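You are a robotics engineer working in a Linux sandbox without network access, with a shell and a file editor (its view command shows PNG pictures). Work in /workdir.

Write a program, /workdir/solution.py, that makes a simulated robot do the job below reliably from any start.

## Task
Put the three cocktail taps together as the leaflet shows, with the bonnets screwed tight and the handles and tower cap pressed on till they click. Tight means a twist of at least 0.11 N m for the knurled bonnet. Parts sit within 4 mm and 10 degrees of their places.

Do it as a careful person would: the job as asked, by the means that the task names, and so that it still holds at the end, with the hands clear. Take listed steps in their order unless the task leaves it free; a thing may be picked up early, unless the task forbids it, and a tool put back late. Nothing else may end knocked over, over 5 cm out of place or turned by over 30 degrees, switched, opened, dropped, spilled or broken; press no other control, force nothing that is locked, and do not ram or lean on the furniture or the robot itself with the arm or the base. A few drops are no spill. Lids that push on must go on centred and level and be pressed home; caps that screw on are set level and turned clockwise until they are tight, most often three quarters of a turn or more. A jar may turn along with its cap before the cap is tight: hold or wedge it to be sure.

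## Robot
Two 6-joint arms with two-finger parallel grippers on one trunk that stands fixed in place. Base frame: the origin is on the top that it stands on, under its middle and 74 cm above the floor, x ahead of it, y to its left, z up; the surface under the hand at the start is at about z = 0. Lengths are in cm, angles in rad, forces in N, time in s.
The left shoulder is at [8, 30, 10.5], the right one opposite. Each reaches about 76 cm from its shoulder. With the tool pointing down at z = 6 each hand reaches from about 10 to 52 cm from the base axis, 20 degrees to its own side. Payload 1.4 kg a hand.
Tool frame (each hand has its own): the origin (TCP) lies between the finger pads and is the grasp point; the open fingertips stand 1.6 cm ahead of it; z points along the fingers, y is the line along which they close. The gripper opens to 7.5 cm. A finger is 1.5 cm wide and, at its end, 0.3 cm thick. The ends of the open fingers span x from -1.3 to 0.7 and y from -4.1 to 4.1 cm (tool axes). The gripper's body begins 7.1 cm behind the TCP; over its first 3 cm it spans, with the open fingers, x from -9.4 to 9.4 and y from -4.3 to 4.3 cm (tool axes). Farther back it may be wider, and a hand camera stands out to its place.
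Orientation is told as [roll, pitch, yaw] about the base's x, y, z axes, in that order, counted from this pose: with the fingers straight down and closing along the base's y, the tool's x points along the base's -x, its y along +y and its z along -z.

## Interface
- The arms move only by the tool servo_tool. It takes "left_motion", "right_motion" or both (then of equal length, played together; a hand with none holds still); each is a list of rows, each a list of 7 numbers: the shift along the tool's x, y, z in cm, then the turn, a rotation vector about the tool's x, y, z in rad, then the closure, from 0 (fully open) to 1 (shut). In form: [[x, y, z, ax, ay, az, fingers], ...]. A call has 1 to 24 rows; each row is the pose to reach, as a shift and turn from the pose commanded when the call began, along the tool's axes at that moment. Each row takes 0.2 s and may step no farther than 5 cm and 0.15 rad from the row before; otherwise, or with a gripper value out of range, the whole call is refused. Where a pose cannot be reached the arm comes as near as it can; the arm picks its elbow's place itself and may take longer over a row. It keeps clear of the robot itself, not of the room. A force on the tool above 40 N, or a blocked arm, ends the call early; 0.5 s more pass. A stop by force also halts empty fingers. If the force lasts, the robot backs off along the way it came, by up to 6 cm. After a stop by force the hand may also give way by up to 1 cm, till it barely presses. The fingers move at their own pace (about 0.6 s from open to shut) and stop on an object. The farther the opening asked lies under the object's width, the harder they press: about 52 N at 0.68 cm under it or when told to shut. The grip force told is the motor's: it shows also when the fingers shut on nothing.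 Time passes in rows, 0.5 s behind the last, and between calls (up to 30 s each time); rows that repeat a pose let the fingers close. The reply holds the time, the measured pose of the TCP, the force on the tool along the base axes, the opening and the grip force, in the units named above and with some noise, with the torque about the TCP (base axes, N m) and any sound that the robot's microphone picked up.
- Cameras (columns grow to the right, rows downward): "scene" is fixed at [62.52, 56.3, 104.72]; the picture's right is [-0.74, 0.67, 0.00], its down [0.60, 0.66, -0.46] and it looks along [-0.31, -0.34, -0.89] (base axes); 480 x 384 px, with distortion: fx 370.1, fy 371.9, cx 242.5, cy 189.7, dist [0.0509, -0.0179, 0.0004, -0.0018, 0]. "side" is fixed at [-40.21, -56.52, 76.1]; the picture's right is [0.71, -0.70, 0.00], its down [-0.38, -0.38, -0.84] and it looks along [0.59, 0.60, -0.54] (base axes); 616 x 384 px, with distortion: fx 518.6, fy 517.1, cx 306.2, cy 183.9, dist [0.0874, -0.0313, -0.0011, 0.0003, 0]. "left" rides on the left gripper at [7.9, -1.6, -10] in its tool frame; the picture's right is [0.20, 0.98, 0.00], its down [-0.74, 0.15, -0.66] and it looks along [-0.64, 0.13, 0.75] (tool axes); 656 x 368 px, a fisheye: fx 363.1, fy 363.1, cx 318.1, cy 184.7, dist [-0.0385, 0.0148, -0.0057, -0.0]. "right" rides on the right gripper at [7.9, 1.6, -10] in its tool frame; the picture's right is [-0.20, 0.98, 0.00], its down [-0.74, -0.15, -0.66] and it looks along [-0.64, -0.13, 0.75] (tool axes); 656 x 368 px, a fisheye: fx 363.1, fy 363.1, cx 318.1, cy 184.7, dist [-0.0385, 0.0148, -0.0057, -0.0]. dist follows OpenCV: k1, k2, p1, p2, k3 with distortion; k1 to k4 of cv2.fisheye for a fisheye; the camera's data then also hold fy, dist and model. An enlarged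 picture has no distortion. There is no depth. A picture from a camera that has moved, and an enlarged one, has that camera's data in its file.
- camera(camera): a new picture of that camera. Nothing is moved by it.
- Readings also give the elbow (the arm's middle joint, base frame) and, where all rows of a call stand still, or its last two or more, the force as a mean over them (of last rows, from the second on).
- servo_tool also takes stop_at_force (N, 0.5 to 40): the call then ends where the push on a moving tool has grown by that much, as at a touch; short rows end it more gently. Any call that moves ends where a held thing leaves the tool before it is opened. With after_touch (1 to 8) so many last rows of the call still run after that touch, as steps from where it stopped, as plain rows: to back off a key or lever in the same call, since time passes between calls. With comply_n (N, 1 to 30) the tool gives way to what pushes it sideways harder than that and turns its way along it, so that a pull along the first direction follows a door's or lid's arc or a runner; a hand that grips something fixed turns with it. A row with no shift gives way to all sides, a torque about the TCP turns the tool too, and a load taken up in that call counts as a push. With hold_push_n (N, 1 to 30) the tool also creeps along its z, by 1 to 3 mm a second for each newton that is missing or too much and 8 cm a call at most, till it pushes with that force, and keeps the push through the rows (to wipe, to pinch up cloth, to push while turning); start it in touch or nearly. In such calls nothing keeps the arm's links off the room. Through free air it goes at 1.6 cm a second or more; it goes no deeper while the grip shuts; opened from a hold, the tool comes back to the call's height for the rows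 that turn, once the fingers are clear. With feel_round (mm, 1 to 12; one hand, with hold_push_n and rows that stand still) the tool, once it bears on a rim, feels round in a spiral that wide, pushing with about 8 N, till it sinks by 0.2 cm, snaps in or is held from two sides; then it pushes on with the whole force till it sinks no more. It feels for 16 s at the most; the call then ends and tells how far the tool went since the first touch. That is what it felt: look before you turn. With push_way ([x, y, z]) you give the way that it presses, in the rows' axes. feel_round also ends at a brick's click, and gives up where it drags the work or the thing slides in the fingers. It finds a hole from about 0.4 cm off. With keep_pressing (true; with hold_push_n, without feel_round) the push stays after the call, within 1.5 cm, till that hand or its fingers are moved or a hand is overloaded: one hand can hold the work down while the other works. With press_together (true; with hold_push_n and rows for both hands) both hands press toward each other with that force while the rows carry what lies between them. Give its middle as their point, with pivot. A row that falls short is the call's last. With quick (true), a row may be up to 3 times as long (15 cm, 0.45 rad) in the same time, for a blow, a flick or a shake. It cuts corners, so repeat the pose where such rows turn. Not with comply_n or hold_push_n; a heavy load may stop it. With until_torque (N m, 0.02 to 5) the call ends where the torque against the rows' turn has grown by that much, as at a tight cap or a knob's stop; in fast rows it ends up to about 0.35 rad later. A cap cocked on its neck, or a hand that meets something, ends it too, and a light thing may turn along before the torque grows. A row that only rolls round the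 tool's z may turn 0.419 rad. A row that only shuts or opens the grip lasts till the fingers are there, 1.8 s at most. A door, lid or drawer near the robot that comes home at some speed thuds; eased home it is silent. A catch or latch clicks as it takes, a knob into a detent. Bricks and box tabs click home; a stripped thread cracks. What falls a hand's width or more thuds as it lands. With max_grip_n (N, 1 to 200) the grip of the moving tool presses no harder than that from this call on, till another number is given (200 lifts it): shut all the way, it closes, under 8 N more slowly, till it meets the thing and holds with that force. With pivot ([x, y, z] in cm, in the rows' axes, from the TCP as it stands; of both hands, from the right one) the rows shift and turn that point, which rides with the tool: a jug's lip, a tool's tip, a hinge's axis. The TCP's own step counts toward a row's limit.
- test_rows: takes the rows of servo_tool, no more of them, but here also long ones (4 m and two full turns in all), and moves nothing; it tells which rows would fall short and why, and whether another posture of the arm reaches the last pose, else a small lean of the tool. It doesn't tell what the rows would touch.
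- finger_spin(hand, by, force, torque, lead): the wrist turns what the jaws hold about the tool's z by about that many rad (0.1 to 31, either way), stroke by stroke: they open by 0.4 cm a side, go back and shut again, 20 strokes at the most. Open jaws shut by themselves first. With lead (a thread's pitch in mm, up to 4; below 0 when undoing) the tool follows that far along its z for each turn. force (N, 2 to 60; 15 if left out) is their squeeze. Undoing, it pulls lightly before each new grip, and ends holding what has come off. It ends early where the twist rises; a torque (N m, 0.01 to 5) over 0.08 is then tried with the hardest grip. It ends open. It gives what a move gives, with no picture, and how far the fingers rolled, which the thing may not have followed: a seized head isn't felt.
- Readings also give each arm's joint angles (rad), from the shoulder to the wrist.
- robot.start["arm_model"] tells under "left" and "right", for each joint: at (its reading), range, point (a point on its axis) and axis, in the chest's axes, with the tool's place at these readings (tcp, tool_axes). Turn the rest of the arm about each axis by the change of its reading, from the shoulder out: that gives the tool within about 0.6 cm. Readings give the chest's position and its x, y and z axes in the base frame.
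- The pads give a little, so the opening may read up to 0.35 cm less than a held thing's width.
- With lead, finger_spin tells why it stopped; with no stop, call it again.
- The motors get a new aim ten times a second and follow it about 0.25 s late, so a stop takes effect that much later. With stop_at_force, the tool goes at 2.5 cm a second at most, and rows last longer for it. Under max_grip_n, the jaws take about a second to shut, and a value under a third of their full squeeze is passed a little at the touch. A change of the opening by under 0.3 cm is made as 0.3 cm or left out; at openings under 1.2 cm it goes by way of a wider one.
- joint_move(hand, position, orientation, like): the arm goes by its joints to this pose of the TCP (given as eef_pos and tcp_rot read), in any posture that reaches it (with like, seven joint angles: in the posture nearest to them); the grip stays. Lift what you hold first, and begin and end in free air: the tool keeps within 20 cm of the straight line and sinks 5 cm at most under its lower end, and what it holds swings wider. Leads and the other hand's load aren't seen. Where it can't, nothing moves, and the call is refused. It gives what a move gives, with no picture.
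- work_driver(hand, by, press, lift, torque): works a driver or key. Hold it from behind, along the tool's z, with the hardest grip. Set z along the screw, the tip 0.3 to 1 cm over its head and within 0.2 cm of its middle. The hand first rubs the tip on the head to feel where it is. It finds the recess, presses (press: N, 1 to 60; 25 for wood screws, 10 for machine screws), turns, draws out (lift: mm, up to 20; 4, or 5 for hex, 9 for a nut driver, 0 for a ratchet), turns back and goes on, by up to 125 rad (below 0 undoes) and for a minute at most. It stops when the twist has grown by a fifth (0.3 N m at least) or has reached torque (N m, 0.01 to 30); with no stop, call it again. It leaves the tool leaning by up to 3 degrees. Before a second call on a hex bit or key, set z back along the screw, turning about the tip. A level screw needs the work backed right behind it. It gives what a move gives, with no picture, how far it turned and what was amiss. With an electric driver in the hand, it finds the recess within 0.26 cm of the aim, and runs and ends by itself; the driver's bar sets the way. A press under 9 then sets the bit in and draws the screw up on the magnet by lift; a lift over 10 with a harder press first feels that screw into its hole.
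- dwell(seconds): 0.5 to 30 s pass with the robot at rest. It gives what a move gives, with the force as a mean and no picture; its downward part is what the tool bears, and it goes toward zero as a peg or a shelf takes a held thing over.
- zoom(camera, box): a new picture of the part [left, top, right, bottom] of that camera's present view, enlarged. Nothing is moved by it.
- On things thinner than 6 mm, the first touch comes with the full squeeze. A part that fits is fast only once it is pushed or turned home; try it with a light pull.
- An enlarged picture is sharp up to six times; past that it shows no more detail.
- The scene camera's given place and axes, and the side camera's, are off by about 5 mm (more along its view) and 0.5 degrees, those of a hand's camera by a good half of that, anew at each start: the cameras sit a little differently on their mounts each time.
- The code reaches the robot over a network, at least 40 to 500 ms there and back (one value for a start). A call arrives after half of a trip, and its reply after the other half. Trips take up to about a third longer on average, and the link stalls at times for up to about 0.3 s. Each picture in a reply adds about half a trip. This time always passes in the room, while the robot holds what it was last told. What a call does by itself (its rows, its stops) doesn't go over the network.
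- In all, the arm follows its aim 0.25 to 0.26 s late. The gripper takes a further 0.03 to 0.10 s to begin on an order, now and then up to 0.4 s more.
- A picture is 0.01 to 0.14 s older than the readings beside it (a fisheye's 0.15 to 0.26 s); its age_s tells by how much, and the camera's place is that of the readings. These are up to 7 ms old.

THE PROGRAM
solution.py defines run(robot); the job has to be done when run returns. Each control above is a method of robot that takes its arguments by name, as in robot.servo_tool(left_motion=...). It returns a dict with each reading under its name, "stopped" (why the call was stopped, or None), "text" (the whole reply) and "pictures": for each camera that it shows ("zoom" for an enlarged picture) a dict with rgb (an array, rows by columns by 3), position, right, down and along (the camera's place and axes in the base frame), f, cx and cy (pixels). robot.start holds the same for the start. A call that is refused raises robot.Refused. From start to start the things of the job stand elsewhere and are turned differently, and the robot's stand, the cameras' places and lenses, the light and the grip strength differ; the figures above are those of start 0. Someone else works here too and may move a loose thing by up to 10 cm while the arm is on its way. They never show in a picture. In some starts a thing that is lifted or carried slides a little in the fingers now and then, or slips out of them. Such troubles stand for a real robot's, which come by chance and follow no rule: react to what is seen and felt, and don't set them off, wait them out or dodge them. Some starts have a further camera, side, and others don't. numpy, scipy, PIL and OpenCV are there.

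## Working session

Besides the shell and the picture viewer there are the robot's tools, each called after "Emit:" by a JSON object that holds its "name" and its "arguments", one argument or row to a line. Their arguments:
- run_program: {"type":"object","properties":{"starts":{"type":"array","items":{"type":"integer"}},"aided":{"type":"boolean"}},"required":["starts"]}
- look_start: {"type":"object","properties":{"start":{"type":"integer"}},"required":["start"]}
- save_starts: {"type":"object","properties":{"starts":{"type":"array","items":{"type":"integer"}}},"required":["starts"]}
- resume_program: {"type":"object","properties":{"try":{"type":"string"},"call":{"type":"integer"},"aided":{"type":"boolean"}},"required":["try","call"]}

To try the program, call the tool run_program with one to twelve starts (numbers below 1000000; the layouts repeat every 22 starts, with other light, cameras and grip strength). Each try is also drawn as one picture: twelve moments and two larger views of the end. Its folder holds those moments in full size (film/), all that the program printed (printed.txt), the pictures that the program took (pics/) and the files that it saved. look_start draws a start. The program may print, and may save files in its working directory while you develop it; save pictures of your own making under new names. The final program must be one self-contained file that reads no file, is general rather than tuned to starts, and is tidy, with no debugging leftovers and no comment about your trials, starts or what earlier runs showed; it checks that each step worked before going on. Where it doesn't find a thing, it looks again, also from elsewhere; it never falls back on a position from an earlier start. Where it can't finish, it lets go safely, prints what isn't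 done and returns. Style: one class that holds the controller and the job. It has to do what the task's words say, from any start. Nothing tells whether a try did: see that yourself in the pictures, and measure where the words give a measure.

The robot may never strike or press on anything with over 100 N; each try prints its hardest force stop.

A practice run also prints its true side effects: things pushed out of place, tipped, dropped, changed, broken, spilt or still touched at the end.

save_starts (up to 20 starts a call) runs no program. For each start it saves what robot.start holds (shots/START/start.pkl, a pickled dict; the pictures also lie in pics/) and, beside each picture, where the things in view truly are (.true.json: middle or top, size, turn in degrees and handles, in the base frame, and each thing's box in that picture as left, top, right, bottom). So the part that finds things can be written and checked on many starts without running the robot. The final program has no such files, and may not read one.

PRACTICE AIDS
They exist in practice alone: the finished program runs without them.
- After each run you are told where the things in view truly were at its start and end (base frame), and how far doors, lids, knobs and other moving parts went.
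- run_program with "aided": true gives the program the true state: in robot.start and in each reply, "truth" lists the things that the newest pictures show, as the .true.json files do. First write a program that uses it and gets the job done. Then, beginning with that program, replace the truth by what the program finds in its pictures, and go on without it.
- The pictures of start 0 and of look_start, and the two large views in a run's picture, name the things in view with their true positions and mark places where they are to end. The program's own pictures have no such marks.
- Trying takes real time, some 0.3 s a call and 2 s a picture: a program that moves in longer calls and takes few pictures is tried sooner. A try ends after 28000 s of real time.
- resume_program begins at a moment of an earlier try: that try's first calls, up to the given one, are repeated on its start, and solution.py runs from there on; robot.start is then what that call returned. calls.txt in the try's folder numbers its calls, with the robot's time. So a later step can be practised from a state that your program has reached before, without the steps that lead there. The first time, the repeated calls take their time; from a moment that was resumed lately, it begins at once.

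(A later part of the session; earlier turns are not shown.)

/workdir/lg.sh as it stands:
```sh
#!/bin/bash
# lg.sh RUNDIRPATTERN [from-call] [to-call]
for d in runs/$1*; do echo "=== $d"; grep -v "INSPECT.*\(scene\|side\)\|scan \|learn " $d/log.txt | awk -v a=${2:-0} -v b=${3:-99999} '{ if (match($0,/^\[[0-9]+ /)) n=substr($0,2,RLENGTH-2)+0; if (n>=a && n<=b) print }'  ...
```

```bash
cd /workdir && cat src/e_look.py src/e_more.py
```

```text
    # ------------------------------------------------------------ looking

    def zoom(self, camera, middle, reach):
        size = np.array(camera.lens["rgb"].shape[1::-1])
        middle = np.clip(np.array([camera.lens["cx"], camera.lens["cy"]]) + middle, 30, size - 30)
        box = np.r_[np.maximum(middle - reach, 0), np.minimum(middle + reach, size)]
        view = make_view(self.call("zoom", camera=camera.name, box=[float(v) for v in box])["pictures"]["zoom"])
        view.camera = camera
        return view

    def snap(self, arm, point, half):
        """An enlarged picture by the arm's camera that takes in half a width about a point in the world."""
        x, y, z = apply(inv(self.tool(arm) @ arm.eye), point)
        f, r = arm.lens["f"], np.hypot(x, y)
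        angle = np.arctan2(r, z)
        angle *= 1 + sum(k * angle ** (2 * i + 2) for i, k in enumerate(arm.lens["dist"]))
        view = self.zoom(arm, f * angle * np.array([x, y]) / r, max(45, f * np.arctan2(half, np.hypot(r, z))))
        view.pose, view.joints = self.tool(arm) @ arm.eye, self.joints(arm)
        return view

    def look(self, camera, point, half, but=()):
        """The same by any camera, with all that may hide something in the picture."""
        if camera.name in SIDE:
            view = self.snap(camera, point, half)
        else:
            x, y, z = apply(inv(camera.pose), point)
            scale = camera.lens["f"] / z
            view = self.zoom(camera, np.array([x, y]) * scale, max(35, half * scale))
            view.pose = camera.pose
        view.screens = self.solids(but)
        for arm in self.arms:
            F = self.frames(arm, self.joints(arm))
            ends = [F[i][:3, 3] for i in range(5)] + [apply(F[6], (-4.35, 0, -7))]
            view.screens += [rod(a, b, 3.8, 6) for a, b in zip(ends, ends[1:3 if arm is camera else None])]
            bracket = [rod((0, 0, -12), (10.5, -1.8 * SIDE[arm.name], -11), 2.5, 6)] * (arm is not camera)
            view.screens += moved(F[6], fingers(self.reply[arm.name + "_width"]).solids + bracket)
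        return view

    def pose_of(self, thing):
        return next((self.tool(arm) @ thing.grip for arm in self.arms if arm.held is thing), thing.pose)

    def viewpoints(self, arm, point, near, far, gap=2.5, count=4000, alone=False):
        """Free postures in which the arm's camera has a point before it, and where the camera then is."""
        tilt, yaw, roll, u, v, depth = self.random.uniform((-25, 0, -25, -0.25, -0.35, near),
                                                           (65, 360, 25, 0.25, 0.05, far), (count, 6)).T
        rays = np.c_[u, v, np.ones(count)]
        poses = pointing(tilt, yaw) @ turn(0, roll * DEG)
        in_tool = apply(arm.eye, rays * (depth / norm(rays, axis=1))[:, None])
        poses[:, :3, 3] = point - (poses[:, :3, :3] @ in_tool[..., None])[..., 0]
        q = self.joints_for(arm, poses)
        ok = (self.gaps(arm, q, 7.5, arm.held, alone=alone).min(0) > gap) & ~near_any(q, arm.barred)
        return q[ok], poses[ok] @ arm.eye

    def parking(self, arm):
        return np.array([0.35 * SIDE[arm.name], -0.55, 1.55, 1.55, 0.0, 0.0])

    def use(self, arm):
        """Takes the other arm out of the way."""
        for other in self.arms:
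            if other is not arm and np.abs(self.joints(other) - self.parking(other)).max() > 0.1:
                self.travel(other, self.parking(other))
                other.drift = np.eye(4)

    def find_tower(self):
        """Sets the world frame on the tower, as the room's cameras show it."""
        views, tower = [self.zoom(camera, 0, 999) for camera in self.cameras], SHAPES["tower"]
        poses = [shift(x, y) @ turn(2, a * DEG) for x in (25, 55) for y in (-30, 0, 30) for a in range(0, 360, 12)]
        close = [search(tower, [M @ turn(2, a * DEG) for a in range(-9, 10, 3)], views, square(2.5, 0.5), 0.5)[0]
                 for _, M, _ in search(tower, poses, views, square(15, 1.5), 1.5, 4, 6)]
        M = max(close, key=lambda found: found[0])[1]
        seen = [fit(tower, M, [view], [1, 1, 0.7, 0.01, 0.01, 0.03], (3, 2, 1, 0.8)) for view in views]
        if max(s.match for s in seen) < 0.5:
            raise Setback("the tower was not found")
        self.stand = inv(levelled(max(seen, key=lambda s: s.match).pose, 0))
        for camera, view, s in zip(self.cameras, views, seen):
            camera.pose = (inv(s.pose) if s.match > 0.5 else self.stand) @ view.pose
        self.things = [thing_at("tower", np.eye(4))] + [
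            thing_at(kind, None) for kind in (*LIKELY, "bush", "bush", "bonnet", "bonnet")]
        self.room = [np.array([[-1.0, 0, 0, -TABLE[1][0]]]), np.array([[0, -1.0, 0, -TABLE[1][1]]])] \
            + moved(self.stand, [cone(4.5, 0, 4.5, 10), rod((0, 0, 7), (-25, 0, 66), 3)] + [
                S for y in (30, -30) for S in moved(shift(6, y), [cone(4, 0, 6.5, 16), block((-3.6, -10, 0), (3.6, 10, 0.2))])])

    def gauge_camera(self, arm):
        """Finds how the camera sits on its mount, from its own fingers."""
        for _ in range(3):
            view = self.snap(arm, apply(self.tool(arm), (0, 0, -0.8)), 7)
            view.pose = arm.eye
            seen = fit(fingers(self.reply[arm.name + "_width"]), np.eye(4), [view], [0.3] * 3 + [0.005] * 3,
                       (16, 10, 6, 3, 1.5, 0.8), arm.eye)
            if seen.match > 0.7:
                arm.eye = inv(seen.pose) @ arm.eye
                return
            self.swing(arm, [self.joints(arm), self.joints(arm) - [0, 0, 0, 0.15, 0, 0]])
        raise Setback("the %s hand's camera does not show its fingers" % arm.name)

    def sight_tower(self, arm):
        """Takes a picture of the whole tower and learns the arm's flaws from it."""
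        tower, pivot = SHAPES["tower"], shift(-7, 0, 10)
        view = self.look(arm, pivot[:3, 3], 22, self.things[:1])
        ray = pivot[:3, 3] - view.pose[:3, 3]
        ray /= norm(ray)
        across = np.cross(ray, Z) / norm(np.cross(ray, Z))
        offsets = square(6, 0.6) @ [across, np.cross(ray, across), ray]
        starts = []
        for roll, depth in product((-6, -3, 0, 3, 6), (-1.5, 0, 1.5)):
            M = pivot @ twist(np.r_[depth * ray, roll * DEG * ray]) @ inv(pivot)
            table = scores(tower, M, [view], offsets, 0.6)
            starts.append((table.max(), shift(*offsets[table.argmax()]) @ M))
        starts.sort(key=lambda s: -s[0])
        seen = max((fit(tower, M, [view], [2] * 3 + [0.1] * 3, (8, 5, 3, 2, 1.2, 0.8), pivot) for _, M in starts[:4]),
                   key=lambda s: s.match)
        if seen.match > 0.72:
            seen.pose = seen.pose @ pivot
            self.learn(arm, view, seen, pivot, [0.05] * 3 + [0.002] * 3)
        return seen.match > 0.72

    def gauge_arm(self, arm):
        """Looks at the tower from postures that differ much, to learn where the hand truly is."""
        self.use(arm)
        q, eyes = self.viewpoints(arm, (-7, 0, 11), 24, 42, gap=4.5)
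        q = q[eyes[:, 2, 3] > 22]
        far = 200 - norm((q - self.joints(arm)) * LEVERS, axis=1)
        for n in range(min(8, len(q))):
            goal = q[far.argmax()]
            self.travel(arm, goal)
            if self.sight_tower(arm):
                self.search_views(self.panoramas([*self.cameras, arm]), ["leaflet"], False)
            if len(arm.sights) >= 4:
                return
            far = np.minimum(far if n else np.inf, norm((q - goal) * [1, 1, 1, 1, 1, 0.5], axis=1))
        if len(arm.sights) < 2:
            raise Setback("the %s hand's camera does not find the tower" % arm.name)

    # ------------------------------------------------------------ finding the loose things

    def solids(self, but=()):
        return [S for thing in self.things if not thing.lost and not any(thing is b for b in but)
                for S in moved(self.pose_of(thing), SHAPES[thing.kind].solids)]

    def occupied(self, points, things):
        """Which points lie within the outline of a thing or of the robot's stand, seen from above."""
        return np.any([distance(points * [1, 1, 0] + 0.1 * Z, self.room) < 0]
                      + [covers(thing, points) for thing in things if not thing.lost], 0)

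    def floors(self, points, thing):
        """How high a missing thing would lie at each of the points; NaN where it cannot be, or be told from another."""
        heights = np.where(self.occupied(points, []) | (norm((points - self.stand[:3, 3])[:, :2], axis=1) < 6.5), np.nan, 0)
        for other in self.things:
            if other.lost or other.pose[2, 3] > 10:
                continue
            if thing.fell and thing.kind not in FLAT and other.kind in TOPS:
                heights = np.maximum(heights, covers(other, points) * (other.pose[2, 3] + TOPS[other.kind]))
            elif not thing.fell and RANK.get(other.kind, 0) <= RANK.get(thing.kind, 99):
                heights[covers(other, points)] = np.nan
        return heights.round(1)

    def inspect(self, camera, thing, reach, aim=None, known=False):
        """Looks closely at a thing. Gives its pose, if it shows within reach of where it should be."""
        middle, size = shift(*middle_of(thing.kind, thing.pose)), np.ptp(BOUNDS[thing.kind], axis=0).max()
        view = self.look(camera, middle[:3, 3] if aim is None else aim,
                         norm(np.ptp(BOUNDS[thing.kind], axis=0)) / 2 + reach, [thing])
        yaws = (0,) if is_round(thing.kind, thing.pose) else (0, -4, 4)
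        poses = [middle @ turn(2, a * DEG) @ inv(middle) @ thing.pose for a in yaws]
        if thing.fell and not known:
            poses += [propped(thing.kind, pose, out, rise) for pose in poses for out in (X, -X, Y, -Y)
                      for rise in ((1, 2, 3) if thing.kind in FLAT else (0.7, 1.5)) if rise < size / 4.5]
        lean = 0.04 if thing.fell else 0.01
        seen = track(SHAPES[thing.kind], poses, view, reach, [1, 1, 0.3, lean, lean, 0.1 if len(yaws) > 1 else 1e-4],
                     inv(thing.pose) @ middle, True, 180 if thing.pose[2, 2] < 0.7 and not known else 12 * thing.fell)
        match, paint, share = PROOF[thing.kind]
        seen.sure = seen.match > match - 0.05 and seen.share > 0.2 if known \
            else seen.match > match and seen.paint >= paint and seen.share > share and self.stands_out(thing, seen)
        return seen

    @staticmethod
    def stands_out(thing, seen):
        """Whether a small fallen thing shows by edges of its own, not by those of what it lies on."""
        return not thing.fell or thing.kind in FLAT or seen.own > 0.36

    def scan(self, view, thing, count):
        """The likeliest poses in a view of a missing thing."""
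        kind, spots, found = thing.kind, SPOTS.reshape(-1, 3), []
        size = np.ptp(BOUNDS[kind], axis=0)[:2].max()
        step = np.clip(size / 16, 0.3, 1.5)
        half = step * round(min(20, 0.2 * view.pose[2, 3] / step))
        floors = self.floors(spots, thing)
        shown = shows(view, spots + np.outer(np.nan_to_num(floors) + 1, Z)).reshape(SPOTS.shape[:2])
        floors[~maximum_filter(shown, 1 + 2 * int(size / 9)).ravel()] = np.nan
        for floor, rest in product(np.unique(floors[floors > -1]), RESTS[kind] if thing.fell else [np.eye(4)]):
            mask = maximum_filter(np.pad((floors == floor).reshape(SPOTS.shape[:2]), 1), 1 + 2 * thing.fell)
            yaws = range(-32, 33, 8) if kind == "leaflet" else (0,) if is_round(kind, rest) \
                else range(0, 171 if kind in FLAT else 353, 8)
            rest = shift(*-middle_of(kind, rest)[:2] * thing.fell) @ rest
            poses = [shift(*tile + floor * Z) @ turn(2, a * DEG) @ rest for a in yaws
                     for tile in np.unique(np.round(spots[floors == floor] / (2 * half)), axis=0) * 2 * half]

            def allowed(places):
                return mask[tuple(np.clip((places[:, :2] - TABLE[0]) / 2 + 1.5, 0, np.add(SPOTS.shape[:2], 1))
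                                  .astype(int).T)]

            found += search(SHAPES[kind], poses, [altered(view, screens=[])], square(half, step), step,
                            count + 4 * thing.fell, max(2, size / 4), allowed, BOUNDS[kind].mean(0) * thing.fell)
        if thing.fell:
            found = [(self.merit(view, thing, M, step), M) for score, M, _ in found if score > 0.15]
        found.sort(key=lambda place: -place[0])
        return [M for score, M, *_ in found[:count] if score > (0 if thing.fell else LIKELY[kind])]

    def merit(self, view, thing, pose, step):
        """How far above doubt it is that a view shows a fallen thing within a step of a pose."""
        s, middle = SHAPES[thing.kind], shift(*middle_of(thing.kind, pose))
        widths = np.geomspace(1 + step * view.f / norm((middle - view.pose)[:3, 3]), 0.9, 4)
        seen = judged(s, fit(s, pose, [view], [0.5, 0.5, 0.2, 0.03, 0.03, 0.1], widths, inv(pose) @ middle), view)
        edges_found = seen.match if thing.kind in FLAT else seen.match / 2 + seen.own * 0.6
        return (edges_found + 0.3 * seen.paint - 0.4) * min(seen.share, 0.8) * self.possible(thing, seen.pose)

    def outlooks(self, cameras, thing, near, radius, count):
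        """Views of where a thing may lie about a point, each of where earlier ones showed least."""
        spots = SPOTS[::2, ::2].reshape(-1, 3)
        spots = spots + np.outer(self.floors(spots, thing) + 1, Z)
        spots = spots[spots[:, 2] > 0]
        need = np.exp(-np.square(norm(spots[:, :2] - near[:2], axis=1) / radius))
        around = np.exp(-np.square(cdist(spots, spots) / 12))
        for n in range(count):
            middle = spots[(around @ need).argmax()]
            for camera in cameras(middle):
                view = self.look(camera, middle, min(radius, 22))
                need[shows(view, spots)] *= 0.3
                yield view
            need[norm(spots - middle, axis=1) < 9] *= 0.5

    def overhead(self, point):
        """Brings the camera of a free hand high over a point. Gives its arm, if one gets there."""
        options = []
        for arm in self.arms:
            if arm.held is None:
                q, eyes = self.viewpoints(arm, point, 26, 45, alone=True)
                options += [(eye[2] / norm(eye - point) - norm((p - self.joints(arm)) * LEVERS) / 400, arm, p)
                            for p, eye in zip(q, eyes[:, :3, 3]) if not hidden(point[None], eye, self.solids())[0]]
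        if not options:
            return []
        _, arm, q = max(options, key=lambda option: option[0])
        self.go_and_look(arm, q)
        return [arm]

    def go_and_look(self, arm, q):
        self.use(arm)
        arm.drift = np.eye(4)
        self.travel(arm, q)
        self.open_to(arm, 7.5)

    def missing(self, kinds):
        return [thing for thing in self.things if thing.lost and thing.kind in kinds]

    def panoramas(self, cameras):
        return (self.look(camera, np.array([0, 0, 8.0]), 99) for camera in cameras)

    def search_views(self, views, kinds=LIKELY, confirming=True):
        """Goes through views till no thing of these kinds is missing."""
        while self.missing(kinds) and (view := next(views, None)):
            for kind in kinds:
                wanted = self.missing([kind])
                for M in self.scan(view, wanted[-1], len(wanted) + 2) if wanted else ():
                    if wanted and self.possible(wanted[-1], M):
                        seen = self.inspect(view.camera, altered(wanted[-1], pose=M), 1 if kind in ROUND else 5)
                        if seen.sure:
                            self.doubts += [(wanted[-1], wanted[-1].pose, seen)] * (kind != "leaflet")
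                            self.note(wanted.pop(), seen)
            if confirming:
                self.confirm()

    def note(self, thing, seen):
        """Takes a find down. Less striking things that were thought to stand at that place are missing again."""
        thing.pose, thing.lost = seen.pose if thing.fell else levelled(seen.pose, 0), False
        thing.tumbled |= thing.fell
        for other in self.things:
            if RANK.get(other.kind, 0) > RANK.get(thing.kind, 99) and not (other.lost or other.done or thing.fell):
                other.lost = covers(thing, other.pose[None, :3, 3])[0]

    def confirm(self):
        """Looks from elsewhere at the things that have shown only once. Those that do not show again are missing."""
        self.doubts.sort(key=lambda doubt: doubt[2].pose[1, 3])
        while self.doubts:
            thing, before, first = self.doubts[-1]
            if not thing.lost:
                reach = 1 if first.view.camera.name in SIDE else 3
                seen = self.inspect(self.face(thing, first.view.pose[:3, 3]), thing, reach, None, True)
                off = norm(middle_of(thing.kind, seen.pose) - middle_of(thing.kind, thing.pose))
                seen.sure &= not thing.fell or seen.share > 0.45 and seen.match > PROOF[thing.kind][0] - 0.02
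                thing.pose, thing.lost = before, True
                if seen.sure and off < reach + (1 if thing.kind in FLAT else 0.4) and self.possible(thing, seen.pose) \
                        and self.stands_out(thing, seen):
                    self.note(thing, seen)
                    if thing.kind == "stocked rack":
                        self.unpack(thing, (first, seen))
            self.doubts.pop()

    def possible(self, thing, pose):
        """Whether a thing seen at a pose is not another that is known, nor the rim of the tray's seat."""
        off, middle = inv(STEPS[0][0][1]) @ pose, middle_of(thing.kind, pose)[None]
        inside = thing.fell and distance(middle + 0.3 * Z, self.solids([thing]))[0] < 0
        return self.floors(middle, thing)[0] > -1 and not inside \
            and not (thing.kind == "tray" and norm(off[:2, 3]) < 2.5 and abs(off[0, 0]) > 0.99 and off[2, 3] < -0.25)

    def unpack(self, rack, sights):
        """Takes down what stands in the rack, the badges by their colours."""
        holders = [shift(0, y, 1.4) for y in RACK_ROW]
        colours = max(permutations(BADGES), key=lambda order: sum(
            painted(SHAPES[colour], seen.pose @ at, seen.view)[0] for colour, at in zip(order, holders) for seen in sights))
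        rack.kind = "rack"
        for colour, at in zip(colours, holders):
            self.things += [thing_at(kind, rack.pose @ at @ shift(x, 0, z))
                            for kind, x, z in ((colour, 0, 0), ("handle", 5.2, 0), ("lever", -5.2, -0.9))]

    def survey(self, attempt):
        """Finds all things, and meanwhile learns where the hands truly are."""
        middle, small = np.array([-10.0, 0, 0]), thing_at("bonnet", None)
        self.search_views(self.panoramas(self.cameras), list(LIKELY)[:4], False)
        self.search_views(self.outlooks(lambda point: self.cameras, small, middle, 40, 5), LIKELY, False)
        low, behind = block((-99, -99, 0), (99, 99, 10)), block((9, -99, 0), (99, 99, 28))
        for arm in self.arms:
            self.unseen = [low] + [behind] * len(self.missing(["leaflet"]))
            self.gauge_camera(arm)
            self.gauge_arm(arm)
        self.unseen = [low] + [behind] * len(self.missing(["leaflet"]))
        self.confirm()
        self.search_views(self.outlooks(self.overhead, small, middle, 40, 24))
        self.unseen = [behind] * len(self.missing(["leaflet"]))

    def find_again(self, thing):
        """Looks for a thing that is not where it was: there again, near there, then all over the table."""
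        near = np.array([-10.0, 0, 0]) if thing.pose is None else thing.pose[:3, 3] * [1, 1, 0]
        self.unseen.append(block((-99, -99, 0), (99, 99, 9)))
        if thing.pose is not None and not thing.fell:
            seen = self.inspect(self.face(thing), thing, 1, None, True)
            if seen.sure:
                thing.pose, thing.lost = seen.pose, False
        for cameras, radius, count in ((self.overhead, 14, 4), (lambda point: self.cameras, 14, 2),
                                       (self.overhead, 40, 14), (lambda point: self.cameras, 40, 5)):
            thing.fell |= thing.kind not in LIKELY and thing.lost
            self.search_views(self.outlooks(cameras, thing, near, radius, count), [thing.kind])
        self.unseen.pop()
        if thing.lost:
            thing.fell = thing.kind in PARTS
            raise Setback("the %s was not found" % thing.kind)
```

```bash
cd /workdir && W=190 ./lg.sh 044_start97 1857 2010 | grep -v "low off\|approach off" | head -120
```

```text
=== runs/044_start97
[1859 6828s] lifted off mm [0. 0. 0.] deg [-0. 0. 0.] F [-0.4, 0.1, -2.0] T [0.01, -0.02, 0.03] w 0.74 40.2
[1859 6828s] carry orange 47 54 top 23.88 tilt 23.91 cpu 2.0
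[1861 6834s] measure_grip match 0.65 295 moved mm [-0.1 3.5 0.4] deg [-19.8 2.1 -3.1]
[1862 6834s] measure_grip match 0.68 328 moved mm [0.5 2.1 -0.8] deg [-0.4 -0.1 -1. ]
[1864 6839s] sight_place match 0.69 429 moved mm [-1.4 -2.4 -0.9] deg [0.1 -1.1 -0.1]
[1864 6839s] CROSS orange right hand [51.24 -4.66 23.73] z [-0.05 0.94] true [52.1, -4.4, 25.0] [20.9, 29.1] 6.0 44
[1867 6844s] true [51.9, -4.2, 23.1] [19.0, 27.2] 7.0 45
[1868 6844s] measure_grip match 0.83 98 moved mm [0.2 0.2 0.5] deg [-0. -0.8 -0.5]
[1868 6844s] release off mm [0.4 0.3 -0.3] deg [0.3 -0.7 -0.5] F [-0.1, -0.1, 0.9] T [0.0, 0.01, 0.03] w 0.74 40.0
[1868 6844s] true [51.9, -4.2, 23.1] [19.0, 27.2] 7.0 45
[1871 6848s] sight_place match 0.7 463 moved mm [0.3 0.3 0. ] deg [-0.1 0.3 0.1]
[1872 6848s] sight_on_tower match 0.74 163 moved mm [-1.1 1.1 -3.1] deg [-0.5 0.5 1.5]
[1872 6848s] SEEN orange True [-4.93 0.08 18.29] [-0.5 0.5 1.5] tilt 0.69 true [51.9, -4.3, 21.9] [17.9, 26.0] 3.0 45
[1872 6848s] checkpoint done orange 8243
[1872 6848s] STEP green [-4.79 -7.8 18.6 ]
[1872 6848s] fetch green left tilt 55.0 w 5.0 [0. 0. 0.]
[1877 6865s] INSPECT green left sure match 0.85 paint 1.0 share 0.76 own 0.57 n 169 at [11.21 -19.72 1.53] -15.18 tilt 0.24
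[1883 6876s] lifted off mm [0. 0. 0.] deg [-0. -0. -0.] F [-0.3, 0.2, -1.3] T [-0.04, -0.02, -0.02] w 4.83 33.4
[1883 6876s] carry green 32 36 top 23.57 tilt 2.35 cpu 0.7
[1885 6880s] measure_grip match 0.82 237 moved mm [0.8 -0.3 -0.4] deg [-2.4 -3.6 1.2]
[1887 6882s] sight_place match 0.67 326 moved mm [0.2 -0.5 0.9] deg [0.3 -0.4 -0. ]
[1887 6882s] CROSS green left hand [43.27 -4.52 23.93] z [0.78 0. ] true [42.7, -4.5, 24.0] [20.7, 27.3] 178.0 3
[1890 6888s] true [42.7, -4.6, 22.0] [18.7, 25.2] 178.0 2
[1891 6888s] measure_grip match 0.85 179 moved mm [-1.1 -0.3 -0.2] deg [-0.6 2.4 -1.3]
[1891 6888s] release off mm [0.4 0.6 0.4] deg [-0.1 1.8 -1.2] F [3.5, -1.2, 5.7] T [0.03, 0.0, 0.09] w 4.83 32.9
[1891 6888s] true [42.7, -4.6, 22.0] [18.7, 25.2] 178.0 2
[1894 6892s] sight_place match 0.64 278 moved mm [-2.2 2. -0.2] deg [-0.1 0. 0.3]
[1895 6892s] sight_on_tower match 0.85 164 moved mm [-2. -0.2 -0.3] deg [0.6 -3.6 0.1]
[1895 6892s] SEEN green True [-4.79 -7.78 18.58] [0.6 -3.6 0.1] tilt 3.7 true [42.7, -4.3, 21.9] [18.6, 25.1] -180.0 5
[1895 6892s] checkpoint done green 8285
[1895 6892s] STEP lever [-10.03 7.8 17.8 ]
[1895 6892s] fetch lever left tilt 55.0 w 0.8 [0. 0. 0.]
[1898 6900s] INSPECT lever left sure match 0.75 paint 0.0 share 0.76 own 0.56 n 176 at [4.39 -25.02 0.69] 33.99 tilt 0.08
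[1903 6910s] lifted off mm [0. 0. 0.] deg [-0. 0. 0.] F [0.3, -0.1, -1.9] T [-0.05, -0.01, 0.01] w 0.69 48.0
[1903 6910s] carry lever 66 98 top 22.55 tilt 1.17 cpu 2.7
[1905 6918s] measure_grip match 0.64 223 moved mm [-0.4 -0.1 -0.5] deg [2.4 -0.6 0.3]
[1907 6920s] sight_place match 0.74 232 moved mm [-1.7 1.5 0.8] deg [0.3 -0.5 0.5]
[1907 6920s] CROSS lever left hand [58.57 0.71 22.39] z [0.4 0.68] true [58.1, 0.6, 22.3] [20.0, 24.7] -171.0 2
[1913 6930s] true [58.4, 0.7, 20.1] [17.8, 22.4] -171.0 2
[1914 6930s] measure_grip match 0.75 91 moved mm [-0. -0.1 0. ] deg [-0.3 0.5 0.1]
[1914 6930s] release off mm [-0.2 0.3 0.4] deg [0. 0.2 0.1] F [4.4, -1.7, 4.1] T [0.05, 0.06, -0.01] w 0.69 47.1
[1914 6930s] true [58.4, 0.7, 20.1] [17.8, 22.4] -171.0 2
[1917 6933s] sight_place match 0.74 245 moved mm [-0.3 -0.3 0.1] deg [-0. -0. -0.1]
[1918 6933s] sight_on_tower match 0.82 108 moved mm [-0.1 -0. 0.6] deg [-0.4 0.7 -0. ]
[1918 6933s] SEEN lever True [-10.07 7.78 17.86] [0. 0.9 60. ] tilt 0.82 true [58.3, 0.7, 20.1] [17.8, 22.4] -171.0 0
[1918 6933s] checkpoint done lever 8325
[1918 6933s] STEP bush [-10.03 7.8 19.4 ]
[1918 6933s] fetch bush left tilt 30.0 w 1.9 [0. 0. 0.]
[1921 6950s] INSPECT bush left sure match 0.79 paint 1.0 share 0.99 own 0.65 n 278 at [-29.32 -4.76 0.2 ] 80.0 tilt 0.32
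[1926 6961s] lifted off mm [0. 0. 0.] deg [0. 0. 0.] F [1.0, -0.1, -1.5] T [0.02, -0.04, 0.02] w 1.79 21.4
[1926 6961s] carry bush 64 97 top 8.69 tilt 0.93 cpu 1.6
[1928 6968s] measure_grip match 0.61 342 moved mm [2. 0.6 -2.2] deg [-0.1 -0.6 0. ]
[1934 6977s] > {'stop_at_force': 8} ['stopped in row 5 (left hand): FORCE']
[1934 6977s] true [33.1, -18.1, 1.9] [1.4, 2.4] 91.0 0
[1934 6977s] release off mm [-0.6 0.7 0.5] deg [-0.1 -0.2 0.2] F [-0.9, -0.8, 1.0] T [0.0, 0.0, 0.02] w 1.79 21.1
[1934 6977s] true [33.1, -18.1, 1.9] [1.4, 2.4] 91.0 0
[1936 6980s] fetch bush left tilt 55.0 w 1.9 [0. 0. 0.]
[1938 6995s] INSPECT bush left sure match 0.69 paint 0.5 share 0.67 own 0.41 n 171 at [9.49 -17.24 1.45] 23.99 tilt 0.83
[1944 7008s] lifted off mm [0. 0. 0.] deg [0. -0. -0.] F [0.5, -0.2, -1.1] T [-0.05, -0.04, -0.03] w 1.68 21.0
[1944 7008s] carry bush 51 60 top 27.79 tilt 4.47 cpu 2.1
[1946 7014s] measure_grip match 0.78 322 moved mm [-1.7 -2.3 0.9] deg [0.9 -0.3 0.1]
[1948 7016s] sight_place match 0.74 227 moved mm [-2.3 2. 0.9] deg [0.4 -0.4 0.4]
[1948 7016s] CROSS bush left hand [58.61 0.64 23.43] z [0.41 0.69] true [58.1, 0.5, 23.4] [22.8, 23.9] 128.0 1
[1954 7026s] true [58.4, 0.7, 19.9] [19.4, 20.4] 128.0 1
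[1955 7026s] measure_grip match 0.75 276 moved mm [0. -0.1 -0. ] deg [-0.1 -0. -0. ]
[1955 7026s] release off mm [1.1 -1. -0.1] deg [0.1 -0. 0.1] F [1.2, 0.0, 2.8] T [-0.01, 0.06, -0.07] w 1.68 21.2
[1955 7026s] true [58.4, 0.7, 19.9] [19.4, 20.4] 128.0 1
[1958 7030s] sight_place match 0.75 258 moved mm [0.4 -0.8 0.5] deg [0.3 0.3 0.3]
[1959 7030s] sight_on_tower match 0.73 189 moved mm [-0.3 -0.9 0.3] deg [-0.3 0.1 -0. ]
[1959 7030s] SEEN bush True [-10.07 7.71 19.43] [-0.3 0.3 60. ] tilt 0.36 true [58.3, 0.7, 19.9] [19.4, 20.4] 129.0 0
[1959 7030s] checkpoint done bush 8438
[1959 7030s] STEP bonnet [-10.03 7.8 19.1 ]
[1959 7030s] fetch bonnet left tilt 30.0 w 2.9 [0. 0. 0.]
[1962 7050s] INSPECT bonnet left sure match 0.7 paint 1.0 share 1.0 own 0.59 n 293 at [-7.28 -29.03 0.17] 20.0 tilt 0.51
[1967 7061s] lifted off mm [0. 0. 0.] deg [0. 0. -0.] F [-0.4, -1.2, -1.2] T [-0.08, -0.01, 0.05] w 2.78 32.6
[1967 7061s] carry bonnet 66 67 top 8.51 tilt 1.73 cpu 0.8
[1969 7065s] measure_grip match 0.62 371 moved mm [2.2 0.2 -0.3] deg [0.2 -0.6 0.1]
[1974 7073s] true [33.1, -18.1, 2.5] [1.4, 3.7] -179.0 1
[1974 7073s] release off mm [-0.6 -0.3 1.3] deg [0.1 -0.1 0.2] F [2.3, -3.7, 2.8] T [0.0, 0.04, -0.01] w 2.78 33.5
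[1974 7073s] true [33.1, -18.1, 2.5] [1.4, 3.7] -179.0 1
[1976 7076s] fetch bonnet left tilt 56.0 w 2.9 [0. 0. 0.]
[1978 7086s] INSPECT bonnet left sure match 0.68 paint 1.0 share 0.78 own 0.41 n 224 at [8.93 -17.26 1.55] 23.99 tilt 0.34
[1983 7097s] lifted off mm [0. 0. 0.] deg [0. -0. -0.] F [0.9, -1.1, -1.6] T [-0.01, -0.05, -0.04] w 2.74 37.8
[1983 7097s] carry bonnet 53 61 top 28.49 tilt 6.52 cpu 4.8
[1985 7106s] measure_grip match 0.64 386 moved mm [-2.2 -2.2 -0.4] deg [3.3 -0.7 0.5]
[1987 7108s] sight_place match 0.46 238 moved mm [2.1 2.7 8.5] deg [0.8 0.1 -0.4]
[1987 7108s] SETBACK the tower does not show as it should true [57.8, 1.0, 23.5] [22.3, 24.7] -139.0 3
[1987 7108s] checkpoint setback 8532
[1987 7108s] SETBACK a pose is out of the left arm's reach true [57.8, 1.0, 23.5] [22.3, 24.7] -139.0 3
[1987 7108s] checkpoint setback 8532
[1987 7108s] carry bonnet 56 79 top 24.39 tilt 91.59 cpu 2.9
[1990 7122s] true [31.5, 23.0, 1.5] [-0.4, 3.4] -178.0 93
[1990 7122s] release off mm [-1.7 -1.4 -0.5] deg [0.1 0.4 -0.2] F [1.0, 0.2, 3.8] T [-0.02, 0.0, 0.03] w 2.74 38.1
[1990 7122s] true [31.5, 23.0, 1.5] [-0.4, 3.4] -178.0 93
[1992 7125s] FIND bonnet
[1995 7128s] SCAN 1995 left bonnet 3
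[1996 7128s] INSPECT bonnet left no match 0.43 paint 0.0 share 1.0 own 0.37 n 353 at [-32.11 -19.26 -0.99] -0.03 tilt 4.66
[1997 7128s] INSPECT bonnet left no match 0.37 paint 1.0 share 1.0 own 0.33 n 324 at [-32.57 -18.38 0.24] -81.88 tilt 90.67
[1998 7128s] INSPECT bonnet left no match 0.45 paint 1.0 share 0.58 own 0.21 n 190 at [-16.75 -12.15 2.3 ] -89.19 tilt 94.0
[2000 7139s] SCAN 2000 left bonnet 3
[2001 7139s] INSPECT bonnet left no match 0.39 paint 1.0 share 1.0 own 0.32 n 348 at [-32.06 -19.45 -0.9 ] 0.6 tilt 13.39
[2002 7139s] INSPECT bonnet left no match 0.48 paint 0.32 share 1.0 own 0.24 n 324 at [-32.6 -18.23 1.52] -89.65 tilt 95.23
[2003 7139s] INSPECT bonnet left no match 0.26 paint 0.13 share 1.0 own 0.07 n 264 at [-26.83 -31.58 1.27] -154.04 tilt 88.09
[2005 7148s] SCAN 2005 left bonnet 3
[2006 7148s] INSPECT bonnet left no match 0.58 paint 0.0 share 1.0 own 0.2 n 277 at [-15.36 -8.08 3.99] -92.0 tilt 93.12
[2007 7148s] INSPECT bonnet left no match 0.7 paint 0.0 share 1.0 own 0.16 n 276 at [-15.38 -9.74 3.64] -91.16 tilt 93.48
[2008 7148s] INSPECT bonnet left no match 0.66 paint 0.96 share 1.0 own 0.13 n 273 at [-14.36 -9.05 3.91] 89.54 tilt 78.05
[2010 7159s] SCAN 2010 left bonnet 3
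```

```bash
cd /workdir && grep -h "fetch \(red\|orange\|green\)" runs/03[5-9]*/log.txt runs/04*/log.txt | awk '{print $4,$5,$7,$9}' | sort | uniq -c | sort -rn | head -30; cat show.py | head -40; python3 show.py r044_start97 c3 w560 1985-1987
```

```text
      4 red right 45.0 5.0
      3 orange right 60.0 5.0
      3 orange right 45.0 5.0
      3 green right 45.0 5.0
      3 green right 35.0 5.0
      2 red left 85.0 5.0
      2 red left 72.77 5.0
      2 red left 60.0 5.0
      2 red left 55.0 5.0
      2 orange right 35.0 5.0
      2 orange left 90.0 5.0
      2 orange left 35.0 5.0
      2 green left 55.0 5.0
      1 red right 72.77 5.0
      1 red right 55.0 5.0
      1 red left 98.65 5.0
      1 red left 64.34 5.0
      1 red left 50.0 5.0
      1 red left 35.0 5.0
      1 red left 107.23 5.0
      1 orange right 50.0 0.62
      1 orange left 65.0 0.62
      1 orange left 60.0 0.62
      1 orange left 30.0 5.0
      1 orange left 115.66 5.0
      1 green right 90.0 5.0
      1 green right 110.0 5.0
      1 green right 100.0 5.0
      1 green left 80.0 5.0
      1 green left 35.0 5.0
import sys
from dev import *
def pics(run):
    L=pickle.load(open(run+'/log.pkl','rb')); zs=[e[0] for e in L['log'] if e[1]=='zoom']
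    fs=sorted(glob.glob(run+'/pics/*_zoom.png'),key=lambda f:int(f.split('/')[-1].split('_')[0]))[-len(zs):]
    return L,dict(zip(zs,fs))
def load(f):
    j=json.load(open(f[:-4]+'.json')); j['rgb']=cv2.imread(f)[:,:,::-1]; v=make_view(j); return v
if __name__=='__main__':
    a=sys.argv[1:]; run=lastrun()
    if a and a[0].startswith('r'): run=glob.glob('/workdir/runs/%03d*'%int(a[0][1:]))[0] if '_' not in a[0] else '/workdir/runs/'+a[0][1:]; a=a[1:]
    cols=3; w=520; raw=False
    while a and a[0][0] in 'cwx':
        if a[0][0]=='c': cols=int(a[0][1:])
        elif a[0][0]=='w': w=int(a[0][1:])
        else: raw=True
        a=a[1:]
    L,P=pics(run); ims=[]; want=[]
    for x in a:
        if '-' in x: lo,hi=map(int,x.split('-')); want+=[n for n in P if lo<=n<=hi]
        else: want.append(int(x))
    for n in (want or P):
        v=load(P[n]); k=w/max(v.size); im=cv2.resize((255*(cv2.imread(P[n])/255)**.75).astype(np.uint8),None,fx=k,fy=k,interpolation=cv2.INTER_AREA if k<1 else cv2.INTER_CUBIC); t=str(n)
        for F in L['fits']:
            if F['n']==n and not raw:
                v.pose=F['C']; v.screens=F['screens']; draw(F['s'],F['M'],v,im,k,spacing=7/k,col=(0,255,0) if F['match']>.6 else (0,0,255)); t+=' %s %.2f'%(F['who'][:7],F['match'])
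        cv2.putText(im,t[:60],(4,16),0,.5,(0,255,255),1); ims.append(im)
    tile(ims,'/workdir/view/a.png',cols)
```

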